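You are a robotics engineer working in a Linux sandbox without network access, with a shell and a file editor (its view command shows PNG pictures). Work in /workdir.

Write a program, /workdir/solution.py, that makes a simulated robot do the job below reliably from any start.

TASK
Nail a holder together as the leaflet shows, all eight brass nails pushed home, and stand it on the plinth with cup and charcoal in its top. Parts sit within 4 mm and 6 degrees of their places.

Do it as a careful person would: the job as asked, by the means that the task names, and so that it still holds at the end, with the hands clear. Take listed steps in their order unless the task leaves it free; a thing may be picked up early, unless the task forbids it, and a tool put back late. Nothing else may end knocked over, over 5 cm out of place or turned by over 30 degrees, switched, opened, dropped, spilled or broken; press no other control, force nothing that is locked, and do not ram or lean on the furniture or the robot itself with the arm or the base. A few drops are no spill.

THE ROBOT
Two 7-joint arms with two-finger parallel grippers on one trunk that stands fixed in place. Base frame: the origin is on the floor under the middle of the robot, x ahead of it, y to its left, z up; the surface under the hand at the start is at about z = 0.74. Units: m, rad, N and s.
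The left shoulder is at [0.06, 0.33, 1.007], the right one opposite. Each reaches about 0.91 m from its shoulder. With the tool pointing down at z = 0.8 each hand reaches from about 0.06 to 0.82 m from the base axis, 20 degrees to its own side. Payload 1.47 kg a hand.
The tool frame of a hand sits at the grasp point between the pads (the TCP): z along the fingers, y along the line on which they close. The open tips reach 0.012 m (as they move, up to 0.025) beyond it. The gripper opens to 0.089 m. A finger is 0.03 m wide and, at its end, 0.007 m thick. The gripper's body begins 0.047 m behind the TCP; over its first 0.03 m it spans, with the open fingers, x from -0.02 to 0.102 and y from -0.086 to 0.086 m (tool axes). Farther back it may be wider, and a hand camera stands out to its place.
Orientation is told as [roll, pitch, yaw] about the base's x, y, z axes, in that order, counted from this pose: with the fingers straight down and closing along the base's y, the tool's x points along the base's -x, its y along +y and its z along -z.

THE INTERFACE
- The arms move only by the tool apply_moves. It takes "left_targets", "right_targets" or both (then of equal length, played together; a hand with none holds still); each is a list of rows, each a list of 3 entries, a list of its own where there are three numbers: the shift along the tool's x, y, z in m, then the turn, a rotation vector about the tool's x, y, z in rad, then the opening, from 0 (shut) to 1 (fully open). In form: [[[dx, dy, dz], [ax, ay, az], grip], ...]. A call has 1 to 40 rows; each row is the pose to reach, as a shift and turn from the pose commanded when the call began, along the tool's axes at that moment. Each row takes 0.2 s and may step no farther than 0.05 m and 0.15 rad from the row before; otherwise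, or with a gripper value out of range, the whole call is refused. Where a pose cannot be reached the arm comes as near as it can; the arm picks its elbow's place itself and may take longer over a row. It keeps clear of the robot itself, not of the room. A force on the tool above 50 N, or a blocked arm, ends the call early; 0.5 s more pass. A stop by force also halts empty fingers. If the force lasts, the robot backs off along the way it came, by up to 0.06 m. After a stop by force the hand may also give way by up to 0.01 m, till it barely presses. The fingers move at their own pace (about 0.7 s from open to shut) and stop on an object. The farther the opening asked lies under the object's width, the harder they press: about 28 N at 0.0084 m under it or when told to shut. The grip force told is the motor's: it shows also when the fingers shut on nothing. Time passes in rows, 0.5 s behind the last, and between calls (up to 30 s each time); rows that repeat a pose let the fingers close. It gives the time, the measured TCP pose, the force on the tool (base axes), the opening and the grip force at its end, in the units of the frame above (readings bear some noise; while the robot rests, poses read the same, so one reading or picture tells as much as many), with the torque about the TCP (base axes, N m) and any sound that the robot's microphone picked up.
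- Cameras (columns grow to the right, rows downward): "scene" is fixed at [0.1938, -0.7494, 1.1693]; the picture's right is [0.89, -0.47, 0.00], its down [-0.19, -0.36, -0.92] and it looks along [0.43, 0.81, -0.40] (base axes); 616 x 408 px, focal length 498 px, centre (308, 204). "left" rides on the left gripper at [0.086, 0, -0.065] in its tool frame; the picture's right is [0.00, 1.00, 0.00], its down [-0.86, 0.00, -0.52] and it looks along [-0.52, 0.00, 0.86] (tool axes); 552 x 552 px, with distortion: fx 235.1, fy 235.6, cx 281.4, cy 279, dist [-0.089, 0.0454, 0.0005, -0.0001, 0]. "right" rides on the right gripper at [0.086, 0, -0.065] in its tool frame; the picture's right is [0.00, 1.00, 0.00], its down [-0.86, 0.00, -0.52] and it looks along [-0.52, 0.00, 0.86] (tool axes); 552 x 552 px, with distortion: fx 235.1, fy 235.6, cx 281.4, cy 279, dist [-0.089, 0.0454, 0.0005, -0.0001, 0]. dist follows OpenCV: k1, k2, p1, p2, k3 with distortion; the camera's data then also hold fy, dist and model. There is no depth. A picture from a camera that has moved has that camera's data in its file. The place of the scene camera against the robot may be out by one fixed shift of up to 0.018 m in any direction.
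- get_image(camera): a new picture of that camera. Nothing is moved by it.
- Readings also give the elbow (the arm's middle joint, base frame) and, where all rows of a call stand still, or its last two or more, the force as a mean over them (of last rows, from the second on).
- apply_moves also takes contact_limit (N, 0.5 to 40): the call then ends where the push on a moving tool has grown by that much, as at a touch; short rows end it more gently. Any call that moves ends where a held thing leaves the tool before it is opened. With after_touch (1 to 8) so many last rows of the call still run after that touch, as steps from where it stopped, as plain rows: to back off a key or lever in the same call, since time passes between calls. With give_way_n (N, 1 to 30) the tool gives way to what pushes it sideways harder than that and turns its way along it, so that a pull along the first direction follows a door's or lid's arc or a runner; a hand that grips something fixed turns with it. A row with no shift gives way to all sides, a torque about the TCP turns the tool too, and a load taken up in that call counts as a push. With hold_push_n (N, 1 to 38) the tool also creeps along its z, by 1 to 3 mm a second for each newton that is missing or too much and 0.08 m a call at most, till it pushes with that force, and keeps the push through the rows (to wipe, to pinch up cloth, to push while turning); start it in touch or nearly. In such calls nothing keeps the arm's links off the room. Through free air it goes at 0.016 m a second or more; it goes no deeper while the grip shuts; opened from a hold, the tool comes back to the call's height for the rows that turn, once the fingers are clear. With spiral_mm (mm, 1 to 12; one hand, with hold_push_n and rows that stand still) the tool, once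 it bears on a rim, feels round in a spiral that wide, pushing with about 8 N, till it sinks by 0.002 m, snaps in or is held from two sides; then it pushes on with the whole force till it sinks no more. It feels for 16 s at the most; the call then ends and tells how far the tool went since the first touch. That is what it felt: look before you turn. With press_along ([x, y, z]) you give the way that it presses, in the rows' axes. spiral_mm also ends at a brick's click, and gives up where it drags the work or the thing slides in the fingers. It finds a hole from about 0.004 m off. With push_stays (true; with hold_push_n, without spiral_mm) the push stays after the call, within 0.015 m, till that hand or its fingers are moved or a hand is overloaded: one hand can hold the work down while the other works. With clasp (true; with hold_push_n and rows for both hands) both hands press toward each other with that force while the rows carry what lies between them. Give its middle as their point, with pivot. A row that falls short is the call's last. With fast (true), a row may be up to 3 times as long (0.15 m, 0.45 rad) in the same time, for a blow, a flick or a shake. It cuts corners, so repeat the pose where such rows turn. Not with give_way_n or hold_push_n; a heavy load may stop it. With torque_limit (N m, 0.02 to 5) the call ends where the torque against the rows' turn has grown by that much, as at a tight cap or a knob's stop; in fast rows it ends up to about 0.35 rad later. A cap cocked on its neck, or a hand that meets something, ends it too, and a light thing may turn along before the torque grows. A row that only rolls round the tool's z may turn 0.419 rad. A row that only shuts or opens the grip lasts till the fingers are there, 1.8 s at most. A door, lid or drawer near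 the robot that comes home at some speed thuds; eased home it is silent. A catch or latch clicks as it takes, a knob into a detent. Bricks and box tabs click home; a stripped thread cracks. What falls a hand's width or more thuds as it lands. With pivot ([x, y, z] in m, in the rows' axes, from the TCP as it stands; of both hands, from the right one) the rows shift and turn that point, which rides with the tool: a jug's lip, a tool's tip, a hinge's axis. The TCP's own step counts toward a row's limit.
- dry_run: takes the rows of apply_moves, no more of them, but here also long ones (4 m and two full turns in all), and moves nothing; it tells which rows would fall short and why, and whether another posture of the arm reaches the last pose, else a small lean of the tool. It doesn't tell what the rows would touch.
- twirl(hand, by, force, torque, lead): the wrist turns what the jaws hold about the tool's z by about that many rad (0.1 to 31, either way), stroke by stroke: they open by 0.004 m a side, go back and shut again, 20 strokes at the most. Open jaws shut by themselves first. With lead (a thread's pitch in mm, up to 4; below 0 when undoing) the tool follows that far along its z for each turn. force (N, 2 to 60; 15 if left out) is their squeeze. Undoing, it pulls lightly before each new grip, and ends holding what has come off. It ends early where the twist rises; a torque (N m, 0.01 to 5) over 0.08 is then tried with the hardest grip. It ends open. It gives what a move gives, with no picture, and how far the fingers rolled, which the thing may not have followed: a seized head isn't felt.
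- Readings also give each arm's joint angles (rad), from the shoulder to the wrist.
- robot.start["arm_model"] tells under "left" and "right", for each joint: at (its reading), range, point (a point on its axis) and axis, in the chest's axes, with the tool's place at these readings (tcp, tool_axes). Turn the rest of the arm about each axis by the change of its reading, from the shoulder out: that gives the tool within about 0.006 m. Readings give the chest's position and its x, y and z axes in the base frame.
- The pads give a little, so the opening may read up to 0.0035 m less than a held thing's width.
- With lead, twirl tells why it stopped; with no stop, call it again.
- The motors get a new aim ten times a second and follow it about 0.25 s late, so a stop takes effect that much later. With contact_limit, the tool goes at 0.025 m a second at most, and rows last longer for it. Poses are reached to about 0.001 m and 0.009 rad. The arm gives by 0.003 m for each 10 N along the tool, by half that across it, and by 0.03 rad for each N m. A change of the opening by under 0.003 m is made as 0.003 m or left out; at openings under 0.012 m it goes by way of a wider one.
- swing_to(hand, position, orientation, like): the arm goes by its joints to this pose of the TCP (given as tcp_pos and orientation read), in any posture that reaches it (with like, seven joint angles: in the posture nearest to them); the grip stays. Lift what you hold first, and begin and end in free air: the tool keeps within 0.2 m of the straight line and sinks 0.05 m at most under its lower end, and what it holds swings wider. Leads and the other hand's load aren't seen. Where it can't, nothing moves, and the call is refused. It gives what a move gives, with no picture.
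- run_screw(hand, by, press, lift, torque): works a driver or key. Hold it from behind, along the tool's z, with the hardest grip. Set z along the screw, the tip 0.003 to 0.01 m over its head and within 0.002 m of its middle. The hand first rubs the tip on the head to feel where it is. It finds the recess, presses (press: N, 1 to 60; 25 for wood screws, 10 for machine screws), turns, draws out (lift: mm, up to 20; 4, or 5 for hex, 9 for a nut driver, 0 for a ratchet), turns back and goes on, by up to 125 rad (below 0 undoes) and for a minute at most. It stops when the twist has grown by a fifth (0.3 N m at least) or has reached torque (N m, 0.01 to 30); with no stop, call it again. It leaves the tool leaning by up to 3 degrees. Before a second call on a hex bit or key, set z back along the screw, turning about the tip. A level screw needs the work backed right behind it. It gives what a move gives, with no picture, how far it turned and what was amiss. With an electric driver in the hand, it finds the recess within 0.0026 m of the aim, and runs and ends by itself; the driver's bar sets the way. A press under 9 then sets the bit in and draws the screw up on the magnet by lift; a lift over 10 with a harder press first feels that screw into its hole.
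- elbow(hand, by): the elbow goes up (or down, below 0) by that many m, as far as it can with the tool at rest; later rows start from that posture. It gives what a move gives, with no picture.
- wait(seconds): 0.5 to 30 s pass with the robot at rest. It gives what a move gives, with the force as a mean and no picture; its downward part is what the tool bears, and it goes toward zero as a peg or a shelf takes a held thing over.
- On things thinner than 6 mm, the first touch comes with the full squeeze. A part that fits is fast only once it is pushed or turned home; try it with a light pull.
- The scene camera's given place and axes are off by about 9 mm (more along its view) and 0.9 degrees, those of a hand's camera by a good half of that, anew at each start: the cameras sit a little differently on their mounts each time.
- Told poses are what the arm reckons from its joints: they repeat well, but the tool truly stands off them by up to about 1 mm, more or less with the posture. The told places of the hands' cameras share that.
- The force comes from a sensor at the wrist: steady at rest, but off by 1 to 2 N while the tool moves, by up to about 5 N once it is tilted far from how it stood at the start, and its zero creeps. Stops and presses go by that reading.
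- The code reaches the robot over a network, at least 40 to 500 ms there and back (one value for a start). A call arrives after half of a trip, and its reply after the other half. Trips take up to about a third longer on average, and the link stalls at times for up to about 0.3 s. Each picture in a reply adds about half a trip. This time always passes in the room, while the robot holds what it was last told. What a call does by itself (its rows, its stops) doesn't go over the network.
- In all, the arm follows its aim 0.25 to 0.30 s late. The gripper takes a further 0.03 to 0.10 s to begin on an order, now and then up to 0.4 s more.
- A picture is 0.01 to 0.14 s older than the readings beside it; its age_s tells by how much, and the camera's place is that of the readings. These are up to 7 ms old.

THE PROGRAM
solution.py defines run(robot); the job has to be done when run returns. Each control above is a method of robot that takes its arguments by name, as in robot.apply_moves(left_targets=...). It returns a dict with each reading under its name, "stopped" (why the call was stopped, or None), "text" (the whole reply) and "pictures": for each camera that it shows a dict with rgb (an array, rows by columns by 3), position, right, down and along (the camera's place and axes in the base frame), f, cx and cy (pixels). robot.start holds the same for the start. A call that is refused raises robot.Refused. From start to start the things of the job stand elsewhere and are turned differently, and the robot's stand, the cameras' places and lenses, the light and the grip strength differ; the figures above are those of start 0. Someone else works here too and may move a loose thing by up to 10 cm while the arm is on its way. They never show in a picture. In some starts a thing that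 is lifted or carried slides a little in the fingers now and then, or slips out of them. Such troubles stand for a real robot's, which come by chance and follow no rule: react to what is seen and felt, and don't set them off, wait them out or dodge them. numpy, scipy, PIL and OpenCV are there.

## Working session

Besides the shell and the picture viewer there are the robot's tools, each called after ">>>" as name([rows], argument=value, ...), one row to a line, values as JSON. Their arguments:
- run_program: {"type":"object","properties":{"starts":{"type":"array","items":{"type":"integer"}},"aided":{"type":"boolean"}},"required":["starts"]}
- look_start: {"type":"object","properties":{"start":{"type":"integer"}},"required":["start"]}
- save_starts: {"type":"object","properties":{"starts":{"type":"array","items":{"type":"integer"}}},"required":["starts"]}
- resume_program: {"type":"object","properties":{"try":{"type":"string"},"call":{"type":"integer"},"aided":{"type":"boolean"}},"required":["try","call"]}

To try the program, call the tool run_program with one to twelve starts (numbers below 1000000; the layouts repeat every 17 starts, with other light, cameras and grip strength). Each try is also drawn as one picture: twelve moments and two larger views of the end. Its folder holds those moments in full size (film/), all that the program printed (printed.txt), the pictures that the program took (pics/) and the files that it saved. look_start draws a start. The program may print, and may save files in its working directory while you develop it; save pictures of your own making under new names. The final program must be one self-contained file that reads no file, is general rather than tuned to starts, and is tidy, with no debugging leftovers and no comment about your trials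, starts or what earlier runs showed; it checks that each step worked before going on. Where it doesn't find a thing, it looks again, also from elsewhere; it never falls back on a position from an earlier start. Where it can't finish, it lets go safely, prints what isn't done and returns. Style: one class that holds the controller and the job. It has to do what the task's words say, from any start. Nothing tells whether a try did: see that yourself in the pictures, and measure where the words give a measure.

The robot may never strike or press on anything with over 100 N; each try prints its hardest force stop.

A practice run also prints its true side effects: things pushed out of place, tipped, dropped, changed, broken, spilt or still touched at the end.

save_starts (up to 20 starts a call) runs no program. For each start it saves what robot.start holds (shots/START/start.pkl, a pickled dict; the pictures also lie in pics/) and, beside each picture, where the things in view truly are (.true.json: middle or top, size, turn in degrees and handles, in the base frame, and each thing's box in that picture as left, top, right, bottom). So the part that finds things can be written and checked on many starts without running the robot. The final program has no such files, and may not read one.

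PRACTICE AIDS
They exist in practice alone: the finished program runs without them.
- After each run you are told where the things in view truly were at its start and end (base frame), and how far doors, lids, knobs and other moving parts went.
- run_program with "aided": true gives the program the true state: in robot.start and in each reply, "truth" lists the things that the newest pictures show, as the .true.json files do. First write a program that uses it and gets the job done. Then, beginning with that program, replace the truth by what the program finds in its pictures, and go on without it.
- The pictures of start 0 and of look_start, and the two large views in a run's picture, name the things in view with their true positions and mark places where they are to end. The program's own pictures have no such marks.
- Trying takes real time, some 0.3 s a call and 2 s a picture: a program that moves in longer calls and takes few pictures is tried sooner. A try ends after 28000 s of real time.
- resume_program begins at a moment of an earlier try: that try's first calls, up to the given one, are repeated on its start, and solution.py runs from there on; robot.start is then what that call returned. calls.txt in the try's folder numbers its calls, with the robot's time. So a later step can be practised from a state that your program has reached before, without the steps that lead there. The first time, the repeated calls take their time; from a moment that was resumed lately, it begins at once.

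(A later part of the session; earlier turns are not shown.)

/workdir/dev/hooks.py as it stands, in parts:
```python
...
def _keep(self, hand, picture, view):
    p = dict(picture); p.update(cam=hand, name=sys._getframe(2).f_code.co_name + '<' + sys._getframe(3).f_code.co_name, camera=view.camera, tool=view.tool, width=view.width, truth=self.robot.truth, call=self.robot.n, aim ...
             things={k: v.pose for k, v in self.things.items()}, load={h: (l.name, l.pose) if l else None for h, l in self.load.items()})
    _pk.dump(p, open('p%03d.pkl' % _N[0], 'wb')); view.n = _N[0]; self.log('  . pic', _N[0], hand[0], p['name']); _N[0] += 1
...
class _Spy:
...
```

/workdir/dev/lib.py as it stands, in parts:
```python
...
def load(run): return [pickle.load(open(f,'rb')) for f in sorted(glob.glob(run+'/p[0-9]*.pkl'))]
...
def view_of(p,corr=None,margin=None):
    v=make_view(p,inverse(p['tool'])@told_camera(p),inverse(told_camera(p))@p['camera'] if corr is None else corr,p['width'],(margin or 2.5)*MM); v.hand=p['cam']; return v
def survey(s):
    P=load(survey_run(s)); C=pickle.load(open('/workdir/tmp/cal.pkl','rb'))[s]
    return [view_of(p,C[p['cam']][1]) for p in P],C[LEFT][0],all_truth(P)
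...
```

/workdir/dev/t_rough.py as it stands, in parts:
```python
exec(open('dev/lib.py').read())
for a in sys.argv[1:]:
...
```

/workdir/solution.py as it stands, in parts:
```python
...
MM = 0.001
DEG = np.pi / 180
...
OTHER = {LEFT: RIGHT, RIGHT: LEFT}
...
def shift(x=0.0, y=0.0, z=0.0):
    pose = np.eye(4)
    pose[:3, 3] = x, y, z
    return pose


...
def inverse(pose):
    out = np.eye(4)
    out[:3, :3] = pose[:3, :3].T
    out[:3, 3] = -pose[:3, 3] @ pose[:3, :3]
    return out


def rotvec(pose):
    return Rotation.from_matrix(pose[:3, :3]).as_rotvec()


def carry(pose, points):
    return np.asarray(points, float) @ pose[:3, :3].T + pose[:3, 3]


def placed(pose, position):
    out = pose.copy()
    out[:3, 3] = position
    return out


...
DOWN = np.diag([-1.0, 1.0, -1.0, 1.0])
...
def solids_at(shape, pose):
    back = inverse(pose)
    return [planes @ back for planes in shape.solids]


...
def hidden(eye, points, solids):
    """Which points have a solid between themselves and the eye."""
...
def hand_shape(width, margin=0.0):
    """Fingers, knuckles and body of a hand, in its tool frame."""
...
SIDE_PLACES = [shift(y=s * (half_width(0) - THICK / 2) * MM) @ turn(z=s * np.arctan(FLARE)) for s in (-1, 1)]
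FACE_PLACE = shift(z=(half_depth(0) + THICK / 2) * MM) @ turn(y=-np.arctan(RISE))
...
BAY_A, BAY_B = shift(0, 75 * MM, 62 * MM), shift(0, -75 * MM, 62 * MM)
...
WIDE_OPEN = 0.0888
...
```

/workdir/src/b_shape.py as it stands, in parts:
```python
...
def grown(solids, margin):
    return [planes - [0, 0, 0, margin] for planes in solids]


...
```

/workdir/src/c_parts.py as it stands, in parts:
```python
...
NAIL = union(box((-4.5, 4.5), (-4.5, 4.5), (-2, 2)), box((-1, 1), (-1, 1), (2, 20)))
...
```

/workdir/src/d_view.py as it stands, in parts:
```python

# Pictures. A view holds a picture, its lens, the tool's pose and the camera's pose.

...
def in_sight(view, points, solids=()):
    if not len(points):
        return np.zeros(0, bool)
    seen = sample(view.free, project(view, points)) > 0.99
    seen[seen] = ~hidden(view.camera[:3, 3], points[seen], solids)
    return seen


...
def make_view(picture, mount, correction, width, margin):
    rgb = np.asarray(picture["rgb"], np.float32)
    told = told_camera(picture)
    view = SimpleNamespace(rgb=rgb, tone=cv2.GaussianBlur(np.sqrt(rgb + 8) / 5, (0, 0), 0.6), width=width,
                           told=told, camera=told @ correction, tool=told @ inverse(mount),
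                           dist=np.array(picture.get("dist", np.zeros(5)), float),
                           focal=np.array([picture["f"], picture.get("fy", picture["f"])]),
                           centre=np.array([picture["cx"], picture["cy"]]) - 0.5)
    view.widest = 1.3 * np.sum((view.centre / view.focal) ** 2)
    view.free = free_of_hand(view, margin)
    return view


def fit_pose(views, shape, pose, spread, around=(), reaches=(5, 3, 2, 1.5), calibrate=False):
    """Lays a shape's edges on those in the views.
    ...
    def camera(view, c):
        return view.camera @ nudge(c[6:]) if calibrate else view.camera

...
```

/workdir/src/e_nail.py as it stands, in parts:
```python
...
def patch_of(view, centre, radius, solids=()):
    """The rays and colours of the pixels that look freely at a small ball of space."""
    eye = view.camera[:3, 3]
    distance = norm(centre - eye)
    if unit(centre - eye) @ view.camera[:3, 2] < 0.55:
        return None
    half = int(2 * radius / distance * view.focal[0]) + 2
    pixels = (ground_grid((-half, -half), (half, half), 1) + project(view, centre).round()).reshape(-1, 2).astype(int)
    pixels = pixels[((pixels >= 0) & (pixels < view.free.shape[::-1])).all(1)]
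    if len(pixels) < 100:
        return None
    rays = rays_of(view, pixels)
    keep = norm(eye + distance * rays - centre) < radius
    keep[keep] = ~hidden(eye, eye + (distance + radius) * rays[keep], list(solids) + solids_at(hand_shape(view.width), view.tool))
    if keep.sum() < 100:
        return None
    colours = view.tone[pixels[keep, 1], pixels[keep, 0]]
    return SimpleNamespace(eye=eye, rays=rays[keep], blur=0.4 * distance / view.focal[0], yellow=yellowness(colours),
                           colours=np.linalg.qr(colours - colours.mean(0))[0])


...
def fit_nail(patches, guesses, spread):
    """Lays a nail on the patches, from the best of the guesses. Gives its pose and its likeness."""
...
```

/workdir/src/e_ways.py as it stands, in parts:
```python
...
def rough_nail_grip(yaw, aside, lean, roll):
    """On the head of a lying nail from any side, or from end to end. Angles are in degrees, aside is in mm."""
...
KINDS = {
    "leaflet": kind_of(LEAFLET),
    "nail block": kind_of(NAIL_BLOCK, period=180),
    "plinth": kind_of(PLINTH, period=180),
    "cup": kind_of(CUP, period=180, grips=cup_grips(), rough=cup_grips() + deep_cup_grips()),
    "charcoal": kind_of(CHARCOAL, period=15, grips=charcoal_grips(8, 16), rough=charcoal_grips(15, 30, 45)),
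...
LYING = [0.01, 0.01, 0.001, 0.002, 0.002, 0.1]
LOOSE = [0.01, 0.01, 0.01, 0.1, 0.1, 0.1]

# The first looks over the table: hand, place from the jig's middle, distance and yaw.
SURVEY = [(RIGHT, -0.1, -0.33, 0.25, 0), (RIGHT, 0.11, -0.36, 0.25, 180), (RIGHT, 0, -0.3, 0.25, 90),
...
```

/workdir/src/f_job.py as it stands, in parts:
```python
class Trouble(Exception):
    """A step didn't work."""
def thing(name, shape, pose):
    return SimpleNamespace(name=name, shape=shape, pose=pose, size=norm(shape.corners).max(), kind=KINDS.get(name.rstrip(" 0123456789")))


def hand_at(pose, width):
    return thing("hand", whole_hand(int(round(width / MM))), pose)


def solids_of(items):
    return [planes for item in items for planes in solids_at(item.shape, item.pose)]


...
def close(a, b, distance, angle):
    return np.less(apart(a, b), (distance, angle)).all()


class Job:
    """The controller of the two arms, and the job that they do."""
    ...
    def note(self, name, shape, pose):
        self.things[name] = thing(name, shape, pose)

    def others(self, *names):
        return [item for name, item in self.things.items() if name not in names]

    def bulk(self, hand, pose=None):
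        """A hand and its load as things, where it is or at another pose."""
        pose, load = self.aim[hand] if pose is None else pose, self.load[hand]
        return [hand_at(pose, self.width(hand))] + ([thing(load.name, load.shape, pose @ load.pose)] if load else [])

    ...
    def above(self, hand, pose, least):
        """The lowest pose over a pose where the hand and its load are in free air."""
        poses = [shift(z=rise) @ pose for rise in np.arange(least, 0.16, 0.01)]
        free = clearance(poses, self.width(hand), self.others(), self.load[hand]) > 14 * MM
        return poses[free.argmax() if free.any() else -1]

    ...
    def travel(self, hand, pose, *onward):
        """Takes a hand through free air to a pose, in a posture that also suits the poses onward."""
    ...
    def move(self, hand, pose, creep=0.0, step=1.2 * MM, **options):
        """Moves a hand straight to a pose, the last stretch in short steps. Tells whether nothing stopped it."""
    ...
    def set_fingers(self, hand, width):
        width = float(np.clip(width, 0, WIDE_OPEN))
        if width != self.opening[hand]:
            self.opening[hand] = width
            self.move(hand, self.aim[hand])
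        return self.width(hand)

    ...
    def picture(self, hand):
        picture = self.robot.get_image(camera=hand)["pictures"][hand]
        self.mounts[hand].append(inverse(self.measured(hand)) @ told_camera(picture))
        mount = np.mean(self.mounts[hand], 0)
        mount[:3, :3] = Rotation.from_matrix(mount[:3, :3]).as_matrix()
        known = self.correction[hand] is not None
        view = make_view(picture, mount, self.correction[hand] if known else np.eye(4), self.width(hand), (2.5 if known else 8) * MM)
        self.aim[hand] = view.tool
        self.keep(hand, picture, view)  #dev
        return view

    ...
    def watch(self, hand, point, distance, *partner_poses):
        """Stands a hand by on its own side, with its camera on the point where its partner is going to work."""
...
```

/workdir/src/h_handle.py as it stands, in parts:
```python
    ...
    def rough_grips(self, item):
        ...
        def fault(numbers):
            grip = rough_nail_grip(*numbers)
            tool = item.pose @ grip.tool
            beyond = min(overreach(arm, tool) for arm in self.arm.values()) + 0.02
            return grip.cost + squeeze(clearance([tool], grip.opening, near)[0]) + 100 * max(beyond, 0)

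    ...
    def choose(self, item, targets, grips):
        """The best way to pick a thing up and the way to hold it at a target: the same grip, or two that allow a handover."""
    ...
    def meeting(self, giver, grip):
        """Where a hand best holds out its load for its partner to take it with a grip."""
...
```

View /workdir/tmp/m.png

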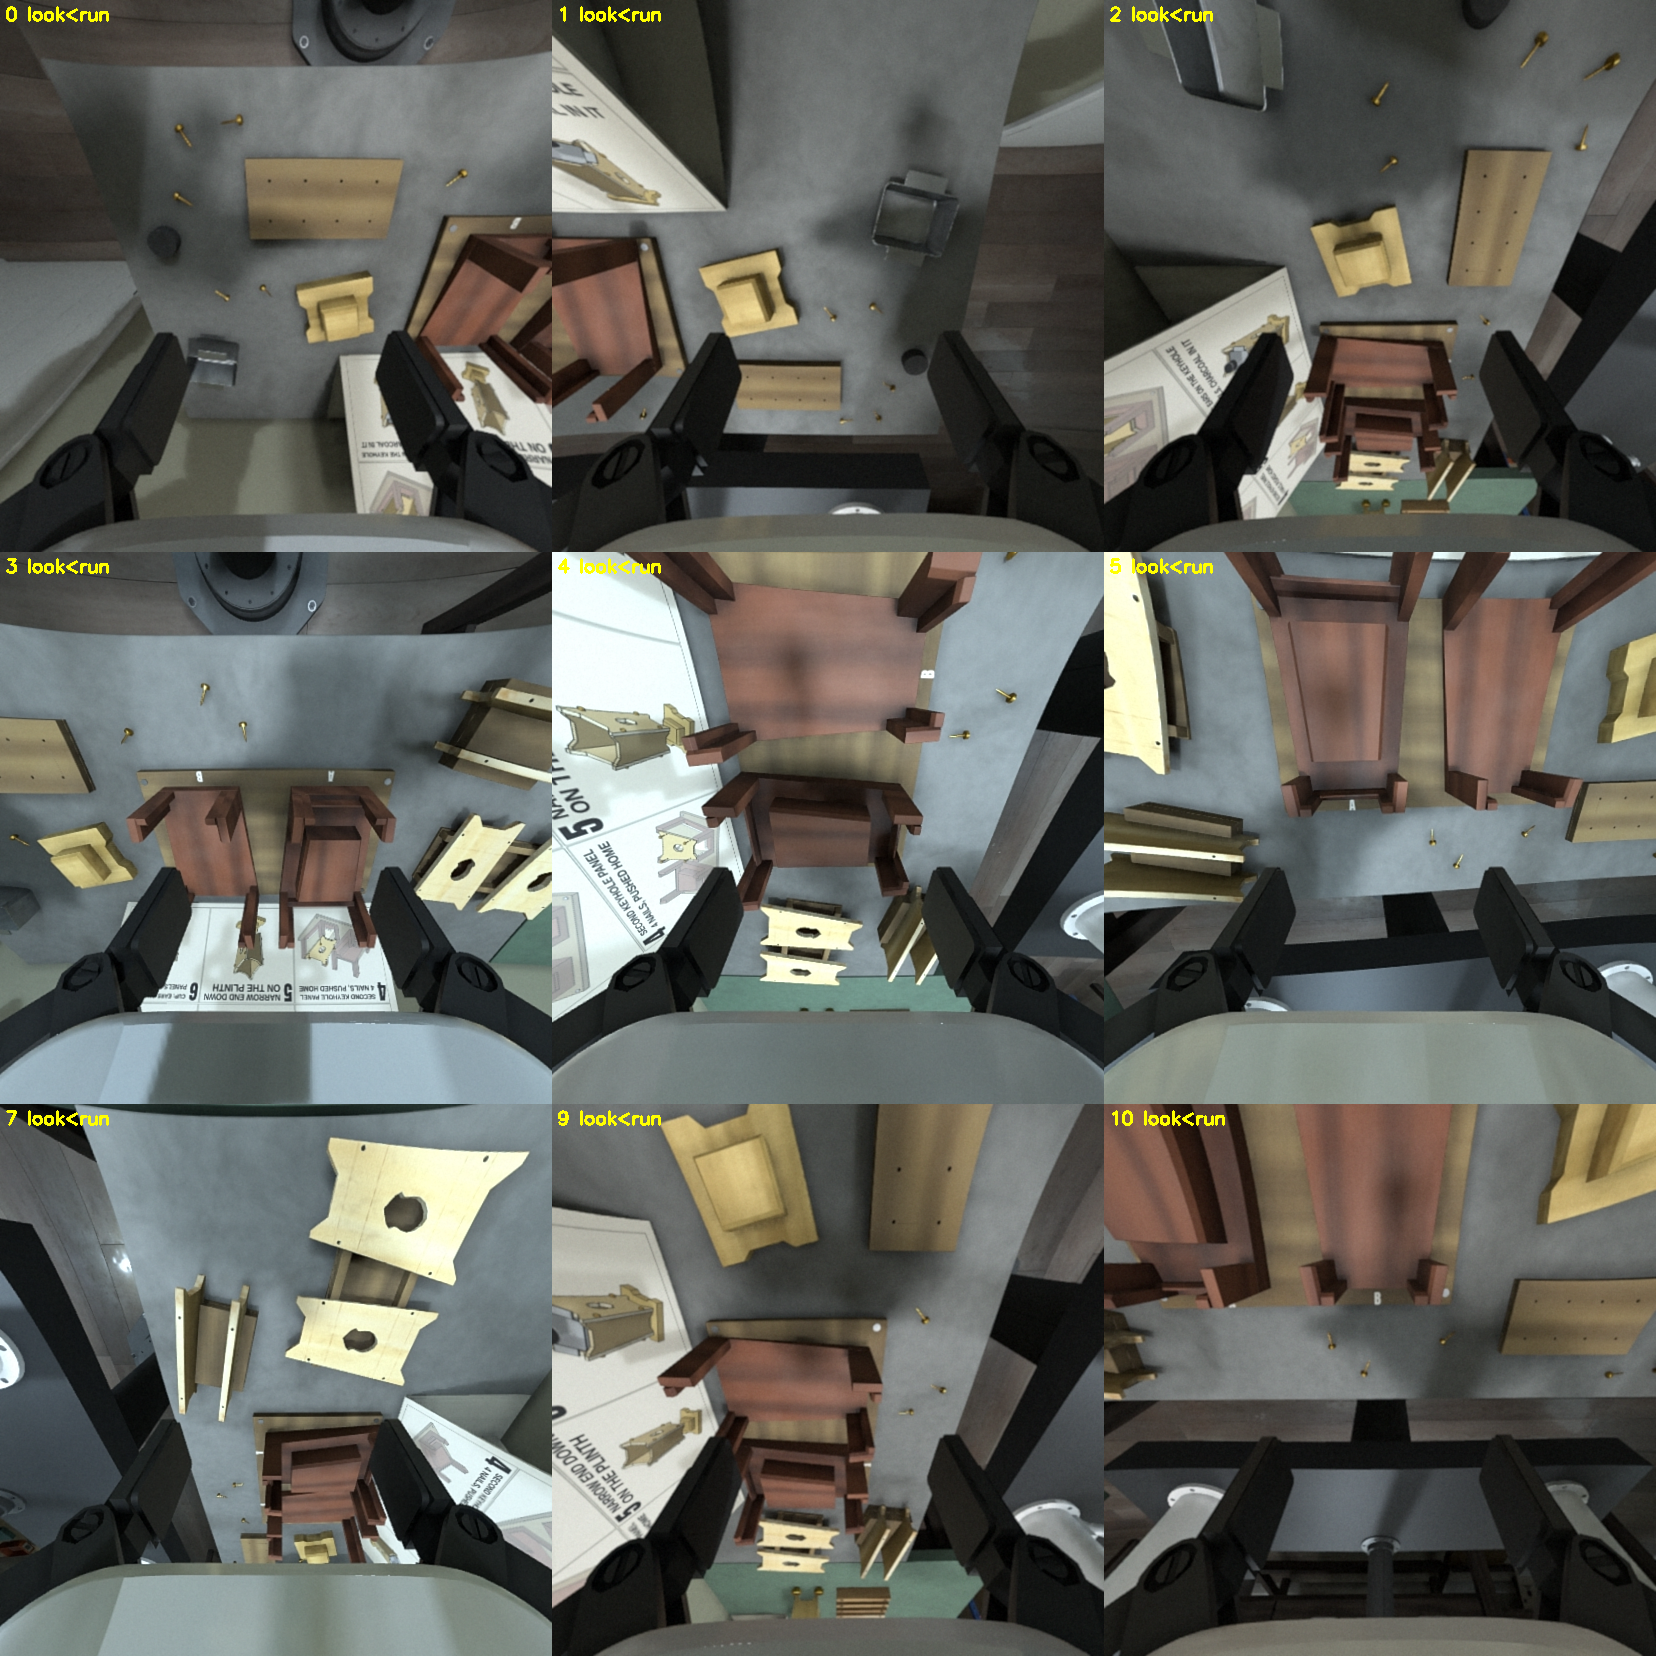

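```bash
cd /workdir && for c in scene left right; do cat shots/9/pics/*$c*.true.json | python3 -c "
import json,sys
for t in json.load(sys.stdin)['things']: print(t)
"; done | sort | uniq | cut -c1-230 | awk '!s[substr($0,1,60)]++'
```

```text
{'name': 'brass dome nail', 'centre': [0.342, -0.306, 0.744], 'size': [0.009, 0.009, 0.022], 'yaw': -82.0, 'tilt': 90, 'foot_top_z': [0.74, 0.749], 'box': [257, 176, 270, 182]}
{'name': 'brass dome nail', 'centre': [0.351, 0.01, 0.744], 'size': [0.009, 0.009, 0.022], 'yaw': -23.0, 'tilt': 90, 'foot_top_z': [0.74, 0.749], 'box': [453, 181, 465, 194]}
{'name': 'brass dome nail', 'centre': [0.353, -0.35, 0.744], 'size': [0.009, 0.009, 0.022], 'yaw': 29.0, 'tilt': 90, 'foot_top_z': [0.74, 0.749], 'box': [230, 181, 239, 194]}
{'name': 'brass dome nail', 'centre': [0.387, 0.049, 0.744], 'size': [0.009, 0.009, 0.022], 'yaw': 7.0, 'tilt': 90, 'foot_top_z': [0.74, 0.749], 'box': [470, 204, 477, 216]}
{'name': 'brass dome nail', 'centre': [0.39, -0.083, 0.744], 'size': [0.009, 0.009, 0.022], 'yaw': -47.0, 'tilt': 90, 'foot_top_z': [0.74, 0.749], 'box': [391, 206, 403, 216]}
{'name': 'brass dome nail', 'centre': [0.411, -0.363, 0.744], 'size': [0.009, 0.009, 0.022], 'yaw': 56.0, 'tilt': 90, 'foot_top_z': [0.74, 0.749], 'box': [49, 205, 64, 213]}
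{'name': 'charcoal tablet', 'centre': [0.455, -0.393, 0.748], 'size': [0.033, 0.033, 0.016], 'yaw': 168.0, 'tilt': 0, 'foot_top_z': [0.74, 0.756], 'box': [206, 238, 226, 259]}
{'name': 'drilled keyhole panel', 'centre': [0.558, 0.344, 0.764], 'size': [0.158, 0.096, 0.008], 'yaw': 170.0, 'tilt': 0, 'foot_top_z': [0.76, 0.767], 'box': [178, 73, 242, 113]}
{'name': 'drilled keyhole panel', 'centre': [0.58, 0.467, 0.764], 'size': [0.158, 0.096, 0.008], 'yaw': 170.0, 'tilt': 0, 'foot_top_z': [0.76, 0.767], 'box': [151, 41, 203, 86]}
{'name': 'drilled side panel', 'centre': [0.367, 0.338, 0.78], 'size': [0.152, 0.066, 0.008], 'yaw': -104.0, 'tilt': 90, 'foot_top_z': [0.743, 0.818], 'box': [136, 102, 177, 159]}
{'name': 'drilled side panel', 'centre': [0.414, 0.326, 0.78], 'size': [0.152, 0.066, 0.008], 'yaw': -104.0, 'tilt': 90, 'foot_top_z': [0.743, 0.818], 'box': [154, 93, 194, 148]}
{'name': 'leaflet', 'centre': [0.746, 0.04, 0.873], 'size': [0.42, 0.193, 0.265], 'yaw': -90.0, 'tilt': 0, 'foot_top_z': [0.74, 1.005], 'box': [160, 313, 404, 460]}
{'name': 'nail block', 'centre': [0.412, -0.22, 0.746], 'size': [0.15, 0.08, 0.013], 'yaw': -90.0, 'tilt': 0, 'foot_top_z': [0.74, 0.753], 'box': [270, 198, 364, 247]}
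{'name': 'slotted block', 'centre': [0.39, 0.332, 0.754], 'size': [0.1, 0.084, 0.028], 'yaw': -104.0, 'tilt': 0, 'foot_top_z': [0.74, 0.768], 'box': [142, 110, 195, 158]}
{'name': 'small plinth', 'centre': [0.553, -0.188, 0.76], 'size': [0.092, 0.092, 0.041], 'yaw': -77.0, 'tilt': 0, 'foot_top_z': [0.74, 0.781], 'box': [138, 252, 201, 303]}
{'name': 'tin cup', 'centre': [0.642, -0.362, 0.76], 'size': [0.084, 0.072, 0.04], 'yaw': 169.0, 'tilt': 0, 'foot_top_z': [0.74, 0.78], 'box': [223, 314, 260, 352]}
```

```bash
cd /workdir && python3 - <<'E'
import re
def sub(f,a,b,n=1):
    s=open(f).read(); assert a in s,(f,a); open(f,'w').write(s.replace(a,b) if n==0 else s.replace(a,b,n))
sub('dev/hooks.py',' table=self.table,',' widths={h: self.width(h) for h in OTHER},')
sub('src/d_view.py',"seen[seen] = ~hidden(view.camera[:3, 3], points[seen], solids)","seen[seen] = ~hidden(view.camera[:3, 3], points[seen], list(solids) + view.partner)")
sub('src/d_view.py',"0.6), width=width,\n","0.6), width=width, partner=[],\n")
sub('src/d_view.py',"# Pictures. A view holds a picture, its lens, the tool's pose and the camera's pose.","# Pictures. A view holds a picture, its lens, the poses of tool and camera, and the solids of the other hand.")
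sub('src/e_nail.py',"list(solids) + solids_at(hand_shape(view.width), view.tool))","\n                         list(solids) + view.partner + solids_at(hand_shape(view.width), view.tool))")
sub('src/e_nail.py',"rays[keep], \n","rays[keep],\n")
sub('src/f_job.py',"        self.aim[hand] = view.tool\n","        view.partner = solids_of(self.bulk(OTHER[hand])[:1])\n        self.aim[hand] = view.tool\n")
sub('src/h_handle.py',"            grip = rough_nail_grip(*numbers)\n","            if (abs(numbers) > (360, 13, 50, 15)).any():\n                return np.inf\n            grip = rough_nail_grip(*numbers)\n")
sub('dev/lib.py',"v.hand=p['cam']; return v","v.hand=p['cam']\n    if 'widths' in p: o=OTHER[v.hand]; v.partner=solids_of([hand_at(p['aim'][o],p['widths'][o])])\n    return v")
E
cat > dev/sub.py <<'E'
def sub(f,a,b,n=1):
    f='/workdir/'+f; s=open(f).read(); assert a in s,(f,a); assert n==0 or s.count(a)==1,('many',f,a); open(f,'w').write(s.replace(a,b))
E
cat >> dev/hooks.py <<'E'
import io as _io, base64 as _b64
def _named():
    d = {k: v for k, v in globals().items() if isinstance(v, SimpleNamespace) and k.isupper()}
    for k, v in KINDS.items():
        d['kind ' + k] = v
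        for i, g in enumerate(v.grips): d['grip %s %d' % (k, i)] = g
    return d
def _save(self, label):
    ids = {id(v): k for k, v in _named().items()}
    class P(_pk.Pickler):
        def persistent_id(s, o): return ids.get(id(o))
    with open('state%04d.pkl' % self.robot.n, 'wb') as f: P(f).dump({k: v for k, v in vars(self).items() if k != 'robot'})
    self.log('=== STATE', self.robot.n, label)
def _restore(self, text, n):
    names = _named()
    class U(_pk.Unpickler):
        def persistent_load(s, k): return names[k]
    vars(self).update(U(_io.BytesIO(_b64.b64decode(text))).load()); self.robot.n = n
Job.save = _save
def _job(robot):
    if '_STATE' not in globals(): return Job(_Spy(robot))
    self = Job.__new__(Job); self.robot = _Spy(robot); _restore(self, *_STATE); return self
E
cat > dev/build.py <<'E'
import glob,sys,base64
src=''.join(open(f).read() for f in sorted(glob.glob('/workdir/src/[a-z]_*.py')))
if len(sys.argv)>1 and sys.argv[1]=='final':
    src=''.join(l for l in src.splitlines(True) if not l.rstrip().endswith('#dev'))
else:
    src+=open('/workdir/dev/hooks.py').read()
    for f in sys.argv[1:]:
        if f.endswith('.pkl'): src+='_STATE = (%r, %d)\n'%(base64.b64encode(open(f,'rb').read()).decode(),int(f[-8:-4]))
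        else: src+=open(f).read()
open('/workdir/solution.py','w').write(src); compile(src,'solution.py','exec'); print('built',len(src.splitlines()))
E
cat > src/i_carry.py <<'E'

    # Taking, passing and putting

    def refit(self, item, views, spread):
        """Corrects a thing's pose from the views. Tells whether they show it there."""
        around = solids_of(self.others(item.name, "table"))
        if item.shape is NAIL:
            patches = [patch_of(view, carry(item.pose, [0, 0, 6 * MM]), 22 * MM, grown(around, MM)) for view in views]
            guesses = [shift(*np.array([x, y, 0]) * MM) @ item.pose for x in (-3, 0, 3) for y in (-3, 0, 3)]
            pose, agreement = fit_nail(patches, guesses, spread)
        else:
            pose, agreement, _ = fit_pose(views, item.shape, item.pose, spread, around, (8, 5, 3, 2, 1.5))
        self.log("refit", item.name, agreement, pose, "by", (pose[:3, 3] - item.pose[:3, 3]) / MM, rotvec(pose @ inverse(item.pose)) / DEG)  #dev
        if agreement > 0.25:
            item.pose = pose
        return agreement > 0.25

    def reach(self, hand, tool):
        """Feels its way to a pose, and goes back if it meets something before."""
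        start = self.aim[hand]
        if not self.move(hand, tool, 6 * MM, contact_limit=5) and not close(self.aim[hand], tool, 2.5 * MM, 0.05):
            self.move(hand, start)
            raise Trouble(f"the {hand} hand met something")

    def grasp(self, hand, item, grip):
        width = self.set_fingers(hand, grip.width - 9 * MM)
        if width < grip.width - 4.5 * MM:
            self.set_fingers(hand, grip.opening)
            raise Trouble(f"the {hand} hand missed the {item.name}")
        load = self.load[hand] = thing(item.name, item.shape, inverse(self.aim[hand]) @ item.pose)
        load.width, load.grip = width, grip

    def let_go(self, hand):
        load, self.load[hand] = self.load[hand], None
        self.set_fingers(hand, load.grip.opening)

    def take(self, item, way):
        hand, grip = way.hand, way.grip
        item.pose = way.pose
        tool = item.pose @ grip.tool
        self.set_fingers(hand, WIDE_OPEN)
        hover = self.above(hand, tool, 0.04)
        self.watch(OTHER[hand], tool[:3, 3], 0.3, hover, tool)
        self.travel(hand, hover, tool)
        if not self.refit(item, [self.picture(hand)], LYING):
            raise Trouble(f"the {item.name} isn't where it was")
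        tool = item.pose @ grip.tool
        self.opening[hand] = grip.opening
        self.move(hand, placed(tool, np.r_[tool[:2, 3], hover[2, 3]]))
        self.reach(hand, tool)
        self.grasp(hand, item, grip)
        del self.things[item.name]
        self.move(hand, self.above(hand, tool, 0.04), contact_limit=15)

    def hand_over(self, giver, grip):
        taker, load = OTHER[giver], self.load[giver]
        pose = self.meeting(giver, grip)
        item = thing(load.name, load.shape, pose @ load.pose)
        back = grip.tool @ shift(z=-0.02 - 0.45 * load.size)
        self.set_fingers(taker, grip.opening)
        first = item.pose @ back @ shift(x=-0.05, z=-0.01)
        self.travel(taker, first, item.pose @ grip.tool)
        self.travel(giver, pose @ shift(z=-0.04), pose)
        self.move(giver, pose)
        views = [self.picture(taker)]
        self.move(taker, item.pose @ back)
        views += [self.picture(taker), self.picture(giver)]
        if not self.refit(item, views[:2], LOOSE):
            raise Trouble(f"the {item.name} isn't to be seen in the {giver} hand")
        if item.shape is NAIL:
            item.pose = placed(pose @ load.pose, item.pose[:3, 3])
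        self.move(taker, item.pose @ back)
        self.reach(taker, item.pose @ grip.tool)
        self.grasp(taker, item, grip)
        self.picture(taker)  #dev
        self.picture(giver)  #dev
        self.let_go(giver)
        self.move(giver, pose @ shift(z=-0.05))

    def fetch(self, name, targets):
        """Gets a thing into a hand so that it can be brought to one of the targets. Gives the hand and that target."""
        item = self.things[name]
        ways = self.choose(item, targets, item.kind.grips)
        if not ways:
            raise Trouble(f"there is no way to hold the {name}")
        pick, put = ways
        self.log("fetch", name, pick.hand, pick.cost, pick.pose @ pick.grip.tool @ DOWN, put.hand, put.cost, put.pose @ put.grip.tool @ DOWN)  #dev
        self.take(item, pick)
        if put.hand != pick.hand:
            self.hand_over(pick.hand, put.grip)
        return put.hand, put.pose

    def put(self, hand, base, place):
        load = self.load[hand]
        tool = base.pose @ place @ inverse(load.pose)
        hover = self.above(hand, tool, 0.02)
        self.watch(OTHER[hand], (base.pose @ place)[:3, 3] + (0, 0, 0.04), 0.2, hover, tool)
        self.travel(hand, hover, tool)
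        views = [self.picture(hand), self.picture(OTHER[hand])]
        item = self.bulk(hand)[1]
        around = solids_of(self.others(base.name) + [item])
        seen = [fit_pose([view], base.shape, base.pose, SLIGHT, around) for view in views]
        self.log("base", *[x for s in seen for x in (s[1], inverse(base.pose) @ s[0])])  #dev
        views[1].camera = seen[0][0] @ inverse(seen[1][0]) @ views[1].camera
        if not self.refit(item, views, LOOSE):
            raise Trouble(f"the {item.name} isn't to be seen in the {hand} hand")
        load.pose = inverse(self.aim[hand]) @ item.pose
        tool = seen[0][0] @ place @ inverse(load.pose)
        self.move(hand, placed(tool, np.r_[tool[:2, 3], hover[2, 3]]))
        self.reach(hand, shift(z=-MM) @ tool)
        self.note(load.name, load.shape, base.pose @ place)
        self.let_go(hand)
        self.move(hand, self.above(hand, tool, 0.05))
        self.set_fingers(hand, WIDE_OPEN)
        self.refit(self.things[load.name], [self.picture(hand), self.picture(OTHER[hand])], LOOSE)

    def place(self, name, base, places):
        base = self.things[base]
        hand, target = self.fetch(name, [(0, base.pose @ place) for place in places])
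        self.put(hand, base, inverse(base.pose) @ target)
E
python3 - <<'E'
exec(open('/workdir/dev/sub.py').read())
sub('src/e_ways.py',"LOOSE = [0.01, 0.01, 0.01, 0.1, 0.1, 0.1]\n","LOOSE = [0.01, 0.01, 0.01, 0.1, 0.1, 0.1]\nSLIGHT = [0.001, 0.001, 0.001, 0.002, 0.002, 0.004]\n")
E
cat > dev/x_a.py <<'E'
def run(robot):
    self=_job(robot)
    try:
        self.survey(); self.save('surveyed')
        for n,place in enumerate(SIDE_PLACES[::-1]):
            self.place('side panel %d'%(n+1),'jig',[BAY_A@place]); self.save('side')
        self.place('keyhole panel 1','jig',[BAY_A@FACE_PLACE]); self.save('face')
    except Exception: print(_tb.format_exc()[-700:])
    print('real',round(_time.time()-_T0))
E
python3 dev/build.py dev/x_a.py
```

```text
built 1437
```

>>> run_program(starts=[9,0], aided=true)

```text
start 9: the program ran to its end; ended at 138 s after 60 calls; force stops 0; side effects: hj side1 is still touched; picture: runs/009_start9/film.png
truly, at the start (base frame, m): small plinth middle [0.553, -0.188, 0.76], turned -77.0 degrees; drilled side panel middle [0.414, 0.326, 0.78], turned -104.0 degrees; drilled side panel middle [0.367, 0.338, 0.78], turned -104.0 degrees; drilled keyhole panel middle [0.558, 0.344, 0.764], turned 170.0 degrees; drilled keyhole panel middle [0.58, 0.467, 0.764], turned 170.0 degrees; tin cup middle [0.642, -0.362, 0.76], turned 169.0 degrees; charcoal tablet middle [0.455, -0.393, 0.748], turned 168.0 degrees; brass dome nail middle [0.387, 0.049, 0.744], turned 7.0 degrees; brass dome nail middle [0.411, -0.363, 0.744], turned 56.0 degrees; brass dome nail middle [0.351, 0.01, 0.744], turned -23.0 degrees; brass dome nail middle [0.353, -0.35, 0.744], turned 29.0 degrees; brass dome nail middle [0.342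, -0.306, 0.744], turned -82.0 degrees; brass dome nail middle [0.39, -0.083, 0.744], turned -47.0 degrees; nail block middle [0.412, -0.22, 0.746], turned -90.0 degrees; leaflet middle [0.746, 0.04, 0.873], turned -90.0 degrees; slotted block middle [0.39, 0.332, 0.754], turned -104.0 degrees
truly, at the end (base frame, m): small plinth middle [0.553, -0.188, 0.76], turned -77.0 degrees; drilled side panel middle [0.533, 0.183, 0.802], turned -175.0 degrees; drilled side panel middle [0.533, 0.105, 0.892], turned 176.0 degrees; drilled keyhole panel middle [0.558, 0.344, 0.764], turned 170.0 degrees; drilled keyhole panel middle [0.58, 0.467, 0.764], turned 170.0 degrees; brass dome nail middle [0.387, 0.049, 0.744], turned 7.0 degrees; brass dome nail middle [0.351, 0.01, 0.744], turned -23.0 degrees; brass dome nail middle [0.353, -0.35, 0.744], turned 29.0 degrees; leaflet middle [0.746, 0.04, 0.873], turned -90.0 degrees; nail block middle [0.412, -0.22, 0.746], turned -90.0 degrees; slotted block middle [0.39, 0.332, 0.754], turned -104.0 degrees; panel rest middle [0.569, 0.403, 0.75], turned -100.0 degrees
solution.py:1388: UserWarning: Gimbal lock detected. Setting third angle to zero since it is not possible to uniquely determine all angles.
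  _LOG.write('#%d %.0fs ' % (getattr(self.robot, 'n', 0), self.readings['clock']) + ' '.join(_fmt(x) for x in a) + '\n'); _LOG.flush()
Traceback (most recent call last):
  File "solution.py", line 1434, in run
    self.place('side panel %d'%(n+1),'jig',[BAY_A@place]); self.save('side')
    ~~~~~~~~~~^^^^^^^^^^^^^^^^^^^^^^^^^^^^^^^^^^^^^^^^^^^
  File "solution.py", line 1375, in place
    self.put(hand, base, inverse(base.pose) @ target)
    ~~~~~~~~^^^^^^^^^^^^^^^^^^^^^^^^^^^^^^^^^^^^^^^^^
  File "solution.py", line 1365, in put
    self.reach(hand, shift(z=-MM) @ tool)
    ~~~~~~~~~~^^^^^^^^^^^^^^^^^^^^^^^^^^^
  File "solution.py", line 1278, in reach
    raise Trouble(f"the {hand} hand met something")
<run_path>.Trouble: the left hand met something

real 144

start 0: the program ran to its end; ended at 149 s after 65 calls; force stops 0; side effects: none; picture: runs/009_start0/film.png
truly, at the start (base frame, m): small plinth middle [0.582, -0.112, 0.76], turned -143.0 degrees; drilled side panel middle [0.466, 0.355, 0.78], turned -90.0 degrees; drilled side panel middle [0.418, 0.355, 0.78], turned -90.0 degrees; drilled keyhole panel middle [0.603, 0.369, 0.764], turned 173.0 degrees; drilled keyhole panel middle [0.618, 0.493, 0.764], turned 173.0 degrees; tin cup middle [0.433, -0.009, 0.76], turned 56.0 degrees; charcoal tablet middle [0.487, -0.308, 0.748], turned 15.0 degrees; brass dome nail middle [0.419, -0.341, 0.744], turned 139.0 degrees; brass dome nail middle [0.769, -0.264, 0.744], turned -87.0 degrees; brass dome nail middle [0.659, -0.259, 0.744], turned 104.0 degrees; brass dome nail middle [0.396, 0.097, 0.744], turned -157.0 degrees; brass dome nail middle [0.663, -0.347, 0.744], turned -26.0 degrees; brass dome nail middle [0.427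, 0.167, 0.744], turned 12.0 degrees; brass dome nail middle [0.605, -0.25, 0.744], turned -136.0 degrees; nail block middle [0.462, -0.17, 0.746], turned -90.0 degrees; slotted block middle [0.442, 0.355, 0.754], turned -90.0 degrees
truly, at the end (base frame, m): small plinth middle [0.582, -0.112, 0.76], turned -143.0 degrees; drilled side panel middle [0.583, 0.233, 0.802], turned -175.0 degrees; drilled side panel middle [0.583, 0.157, 0.802], turned 175.0 degrees; drilled keyhole panel middle [0.603, 0.369, 0.764], turned 173.0 degrees; drilled keyhole panel middle [0.618, 0.493, 0.764], turned 173.0 degrees; tin cup middle [0.433, -0.009, 0.76], turned 56.0 degrees; charcoal tablet middle [0.487, -0.308, 0.748], turned 15.0 degrees; brass dome nail middle [0.419, -0.341, 0.744], turned 139.0 degrees; brass dome nail middle [0.769, -0.264, 0.744], turned -87.0 degrees; brass dome nail middle [0.659, -0.259, 0.744], turned 104.0 degrees; brass dome nail middle [0.396, 0.097, 0.744], turned -157.0 degrees; brass dome nail middle [0.663, -0.347, 0.744], turned -26.0 degrees; brass dome nail middle [0.427, 0.167, 0.744], turned 12.0 degrees; brass dome nail middle [0.605, -0.25, 0.744], turned -136.0 degrees; leaflet middle [0.79, 0.081, 0.873], turned -90.0 degrees; slotted block middle [0.441, 0.355, 0.754], turned -90.0 degrees
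solution.py:1388: UserWarning: Gimbal lock detected. Setting third angle to zero since it is not possible to uniquely determine all angles.
  _LOG.write('#%d %.0fs ' % (getattr(self.robot, 'n', 0), self.readings['clock']) + ' '.join(_fmt(x) for x in a) + '\n'); _LOG.flush()
tch
    self.take(item, pick)
    ~~~~~~~~~^^^^^^^^^^^^
  File "solution.py", line 1298, in take
    self.watch(OTHER[hand], tool[:3, 3], 0.3, hover, tool)
    ~~~~~~~~~~^^^^^^^^^^^^^^^^^^^^^^^^^^^^^^^^^^^^^^^^^^^^
  File "solution.py", line 1112, in watch
    self.face(hand, point, distance, unit(np.array([0.1, -side, -0.8])), turns, avoid, stay=True)
    ~~~~~~~~~^^^^^^^^^^^^^^^^^^^^^^^^^^^^^^^^^^^^^^^^^^^^^^^^^^^^^^^^^^^^^^^^^^^^^^^^^^^^^^^^^^^^
  File "solution.py", line 1096, in face
    self.travel(hand, pose)
    ~~~~~~~~~~~^^^^^^^^^^^^
  File "solution.py", line 1029, in travel
    raise Trouble(f"the {hand} arm finds no free way")
<run_path>.Trouble: the right arm finds no free way

real 156
```

```bash
cd /workdir && cut -c1-260 runs/009_start9/log.txt | tail -n +26; grep -v ' \. ' runs/009_start0/log.txt | cut -c1-330 | tail -n 24
```

```text
#25 39s calibrated right 0.7165 <[533.8 70.1 740] [0 0 -0.1]> <[-1.4 -0.5 5.7] [-0.2 0.2 0.5]>
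#25 39s calibrated left 0.7821 <[533.3 70.3 740] [0 0 -0]> <[0.4 8.4 -0.5] [0 -0.2 0.1]>
#25 39s located keyhole panel 1 0.7622 <[558.4 344 764] [0 -0 -10.3]>
#25 39s located keyhole panel 2 0.7385 <[580.8 466.9 764] [-0 0 -10.4]>
#25 39s located side panel 1 0.6806 <[413.9 327.1 780.2] [0 -3.5 76.1]>
#25 39s located side panel 2 0.6153 <[367.3 338.7 780.2] [-0 -3.5 76.2]>
#25 39s located plinth 0.5937 <[553.1 -187.7 739.8] [-0 0 102.8]>
#25 39s located nail block 0.7217 <[412.1 -219.8 739.9] [0 -0 0]>
#25 39s located cup 0.3675 <[641.5 -362.6 740] [-0 0 169.8]>
#25 39s located charcoal 0.4114 <[455.1 -393.7 740] [-0 0 11.9]>
#25 39s nail 1 0.2394 0.9289 <[345.9 -353.9 744.5] [-27.9 90 0]>
#25 39s nail 2 0.2318 0.8871 <[384.6 -77.3 744.5] [46.4 90 0]>
#25 39s nail 3 0.219 0.9316 <[406.5 -369.5 744.5] [-56.1 90 0]>
#25 39s nail 4 0.2082 0.9204 <[343.9 13.8 744.5] [23.2 90 0]>
#25 39s nail 5 0.2042 0.9253 <[379.4 48.5 744.5] [-6.2 90 0]>
#25 39s nail 6 0.1945 0.8915 <[520.2 -284.7 744.5] [-36.6 90 0]>
#25 39s nail 7 0.1928 0.9038 <[537 -332.3 744.5] [129.2 90 0]>
#25 39s nail 8 0.1922 0.9022 <[340.5 -297.6 744.5] [81.5 90 0]>
#25 39s === STATE 25 surveyed
#25 39s fetch side panel 1 left 0.0528 <[413.4 325 814.4] [-0 3.5 -103.9]> left 0.0263 <[533.4 183.2 836.2] [-0 -0 -175.3]>
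#26 73s   . swing r <[346.6 182.7 971.5] [-45 0.2 155.1]> e [-0.5 0.3 -0.1] F [-0.4 -0.2 -0.1] w 88.8 0.1 q [0.9 0.1 0.2 2.3 0.6 -0 1]
#27 76s   . swing l <[413.6 325.2 854.3] [0 3.3 -103.9]> e [0.2 0.2 -0.1] F [0 0.2 0.5] w 88.8 0.2 q [-0 -0.2 0.1 2.6 -0.1 0.7 1.4]
#28 76s   . pic 13 l take<fetch
#28 76s refit side panel 1 0.8358 <[414.2 327.3 780.2] [0 -3.5 76]> by [0.3126 0.2414 -0.0618] [0.0001 -0.0005 -0.1057]
#29 78s   . move l <[414 325.3 854.5] [-0.2 3.8 -104]> e [0.3 0.1 0.1] F [0.2 0.3 0.4] w 24 0.2
#30 81s   . move l <[413.3 324.9 814.4] [-0.3 3.8 -104]> e [-0.4 -0.3 0.1] F [0.1 0.2 0.5] w 24 0
#31 82s   . move l <[413.3 324.9 814.5] [-0.3 3.8 -104]> e [-0.4 -0.3 0.2] F [0.4 0.3 0.6] w 7.6 27.7
#32 85s   . move l <[413.2 324.8 854.9] [-0.3 3.8 -104]> e [-0.5 -0.4 0.6] F [-0.1 0.4 0.1] w 7.6 27.8
#33 87s   . swing r <[566.1 93.3 930.3] [-0.4 -60.1 110.3]> e [0.1 -0.3 0.3] F [-0.3 -0.1 -0.1] w 88.8 0 q [0.2 0.7 0.3 1.5 1 1.2 1.1]
#34 90s   . swing l <[482.3 261.8 943] [-1 1.6 -139.4]> e [0.1 0 -0.1] F [0.2 0.4 0] w 7.6 27.9 q [0.1 -0.1 0.1 2.2 -0 1 0.9]
#35 92s   . swing l <[533.1 183 925.1] [0 0 -175.3]> e [-0.3 -0.2 -1.1] F [0.2 -0.2 -0.2] w 7.6 27.5 q [0.3 0.1 0 2 0 1 0.4]
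#36 92s   . pic 14 l put<place
#37 92s   . pic 15 r put<place
#37 92s base 0.7857 <[-0.1 -0.2 -0.1] [0 0 0.1]> 0.6633 <[-0.5 -0.2 -0] [0 0 -0]>
#37 92s refit side panel 1 0.7869 <[532 184.2 890.8] [0.1 0.3 4]> by [-1.2066 0.8781 -0.2556] [0.0503 0.3033 -0.808]
#38 94s   . move l <[534.5 181.9 927.3] [0 0 -174.7]> e [0.3 -0.2 1.1] F [0.1 0.3 -0.2] w 7.6 28.2
#39 100s   . move l <[534 182.8 836.5] [0 0.1 -174.7]> e [-0.2 0.7 1.1] F [-1.3 3.4 1.3] w 7.6 28
#40 101s   . move l <[534.2 181.7 836.5] [0 0.2 -174.5]> e [-0 -0.4 1.1] F [0.4 0.2 0.2] w 24 0
#41 103s   . move l <[534.7 182 887.4] [0 0.2 -174.5]> e [0.5 -0.1 1] F [0.1 0.2 0.2] w 24 0
#42 104s   . move l <[534.5 181.9 887.8] [0 0.2 -174.5]> e [0.3 -0.2 1.4] F [0.2 0.2 0.3] w 88.4 0
#43 104s   . pic 16 l put<place
#44 104s   . pic 17 r put<place
#44 104s refit side panel 1 0.7993 <[533.5 183 801.9] [0.5 -0 4.9]> by [0.1375 -0.1878 -0.0855] [0.4903 0.0114 0.207]
#44 104s === STATE 44 side
#44 104s fetch side panel 2 left 0.4011 <[366.8 336.6 814.3] [0 3.5 -103.8]> left 0.0246 <[533.3 107.5 836.2] [-0 -0 175.3]>
#45 110s   . swing r <[397.4 -47.6 1151.3] [-1.1 -59.9 110.6]> e [-0.3 0 0.3] F [-0.4 -0.4 0.1] w 88.8 0.2 q [0.1 -0.2 0.1 2 1 1.6 1.3]
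#46 113s   . swing r <[300.7 193.5 971.5] [-45 0.1 155.1]> e [0.2 -0.5 -0] F [0.3 -0.3 0.3] w 88.8 0.1 q [0.9 0 0.2 2.4 -0.2 -0.1 1.7]
#47 115s   . swing l <[366.8 336.5 854.1] [-0.1 3.6 -103.6]> e [0 -0.1 -0.2] F [0.1 0.2 0.3] w 88.4 0 q [0.1 -0.4 -0.1 2.8 -0.1 0.7 1.4]
#48 115s   . pic 18 l take<fetch
#48 115s refit side panel 2 0.8471 <[367.6 339.6 780.1] [-0 -3.6 76]> by [0.3016 0.9916 -0.1037] [0.0003 -0.0002 -0.1769]
#49 117s   . move l <[367 338 854.4] [0.2 3.3 -104.2]> e [-0.1 0.4 0.1] F [0.3 0.5 0.2] w 23.6 0.1
#50 120s   . move l <[367.1 337.7 814.6] [0.2 3.3 -104.2]> e [0 0.1 0.4] F [0 0.5 0.3] w 23.6 0
#51 121s   . move l <[367 337.6 814.5] [0.2 3.3 -104.2]> e [-0.1 0 0.3] F [0.3 0.4 0.1] w 7.6 28
#52 124s   . move l <[366.5 337.7 855] [0.2 3.3 -104.2]> e [-0.6 0.1 0.8] F [0.1 0.3 0] w 7.6 28.1
#53 126s   . swing r <[395.2 107.1 901] [-30.3 -26.5 121]> e [0.6 -0.3 -0] F [-0.2 -0.3 -0.2] w 88.8 0 q [-0.3 0.3 1.1 2.4 -0.2 -0.1 2.1]
#54 128s   . swing r <[493.7 20.8 930.2] [-0.4 -59.8 65.3]> e [0.6 -0.3 0.2] F [-0.4 -0.2 -0.1] w 88.8 0 q [-0.8 0.7 1.3 2.5 -0.3 -0.3 2.5]
#55 131s   . swing l <[533.6 108.7 926.4] [-0.1 0.3 175.2]> e [0.3 1.2 0.2] F [0.2 0.4 0] w 7.6 27.8 q [0.4 0.2 0.1 1.9 -0 1 0.4]
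#56 131s   . pic 19 l put<place
#57 131s   . pic 20 r put<place
#57 131s base 0.7865 <[-0.2 -0.1 -0] [0 0 0]> 0.7067 <[-0.2 -0.1 -0.1] [0 0 0]>
#57 131s refit side panel 2 0.8965 <[531.7 109.7 892] [0.6 -0.6 -5.5]> by [-1.8879 1.1858 -0.0455] [0.4642 -0.3224 -0.7542]
#58 134s   . move l <[535.2 106.4 926.1] [0.7 -0.6 175.9]> e [-0 -0 -0.1] F [0.3 0.3 0.2] w 7.6 27.9
#59 137s   . move l <[534.2 106.2 888.6] [0.6 -0.6 176]> e [-1 -0.2 53.4] F [0.2 1.5 -0.4] w 7.6 27.8 stopped in row 3 (left hand): the force on the tool changed by as much as was asked; the commanded pose now lies on the row's line, as far along as the tool g
#60 138s   . move l <[535.6 105.4 925.9] [0.6 -0.2 176]> e [0.4 -1 -0.3] F [0.4 0.4 -0.4] w 7.6 28.3
#25 42s located charcoal 0.4681 <[485.7 -309.2 740.4] [0 -0 11.9]>
#25 42s nail 1 0.2237 0.9037 <[418.4 164.6 744.5] [-11.7 90 0]>
#25 42s nail 2 0.2094 0.9267 <[655.1 -344.5 744.5] [26.9 90 0]>
#25 42s nail 3 0.199 0.9064 <[682.2 -169.9 744.5] [83 90 0]>
#25 42s nail 4 0.198 0.8396 <[423.8 -347.2 744.5] [-137.8 90 0]>
#25 42s nail 5 0.1942 0.9303 <[402.8 99.9 744.5] [157.4 90 0]>
#25 42s nail 6 0.1909 0.9015 <[610.3 -244.7 744.5] [136.9 90 0]>
#25 42s nail 7 0.1809 0.8997 <[767.8 -256.5 744.5] [86.9 90 0]>
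#25 42s nail 8 0.1785 0.9142 <[660.2 -267.5 744.5] [-104 90 0]>
#25 42s === STATE 25 surveyed
#25 42s fetch side panel 1 left 0.0467 <[465.4 352.4 814.9] [0 3.5 -90.5]> left 0.0235 <[582.9 231.7 836.2] [-0 -0 -175.5]>
#28 78s refit side panel 1 0.8227 <[465.4 353.7 780.7] [-0 -3.6 89.3]> by [-0.0478 -0.7956 -0.136] [0.0003 0.0005 -0.1439]
#37 94s base 0.7703 <[-0.4 0.2 0.5] [0 0 0]> 0.7004 <[0.6 0.3 0.1] [0 0 0.1]>
#37 94s refit side panel 1 0.8289 <[582.7 231.7 892.1] [0.2 0.3 4.1]> by [0.0021 0.2624 0.2685] [0.3627 0.1705 -0.4645]
#44 107s refit side panel 1 0.8458 <[583.5 231.6 801.9] [-0.1 0 4.6]> by [0.6043 -0.0334 -0.0684] [-0.0607 0.026 0.094]
#44 107s === STATE 44 side
#44 107s fetch side panel 2 left 0.0521 <[417.7 343.7 814.7] [-0 3.5 -90.6]> left 0.0223 <[582.6 156 836.2] [-0 -0 175]>
#48 118s refit side panel 2 0.7295 <[417.3 346.6 780.4] [0 -3.5 89.4]> by [-0.3392 0.7861 -0.1904] [-0.0007 0.007 -0.027]
#57 134s base 0.7525 <[-0.1 0.1 0.5] [-0 0 0]> 0.7594 <[0.4 0.5 0.2] [0 0 0.4]>
#57 134s refit side panel 2 0.8727 <[590.4 155.4 890.9] [0.4 0.5 -5.6]> by [7.4387 -0.4109 -0.8146] [0.413 0.2454 -0.3836]
#64 146s refit side panel 2 0.884 <[581.8 157 802.3] [1.4 -0.1 -4.7]> by [-0.7737 1.0005 0.2767] [1.3564 -0.2004 0.3211]
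#64 146s === STATE 64 side
#64 146s fetch keyhole panel 1 left 0.4193 <[594.5 494.4 775.6] [0 0 172.8]> left 0.6404 <[558 193.9 844.6] [-0 3.5 179.7]>
#65 146s REFUSED it found no way there; nothing moved
```

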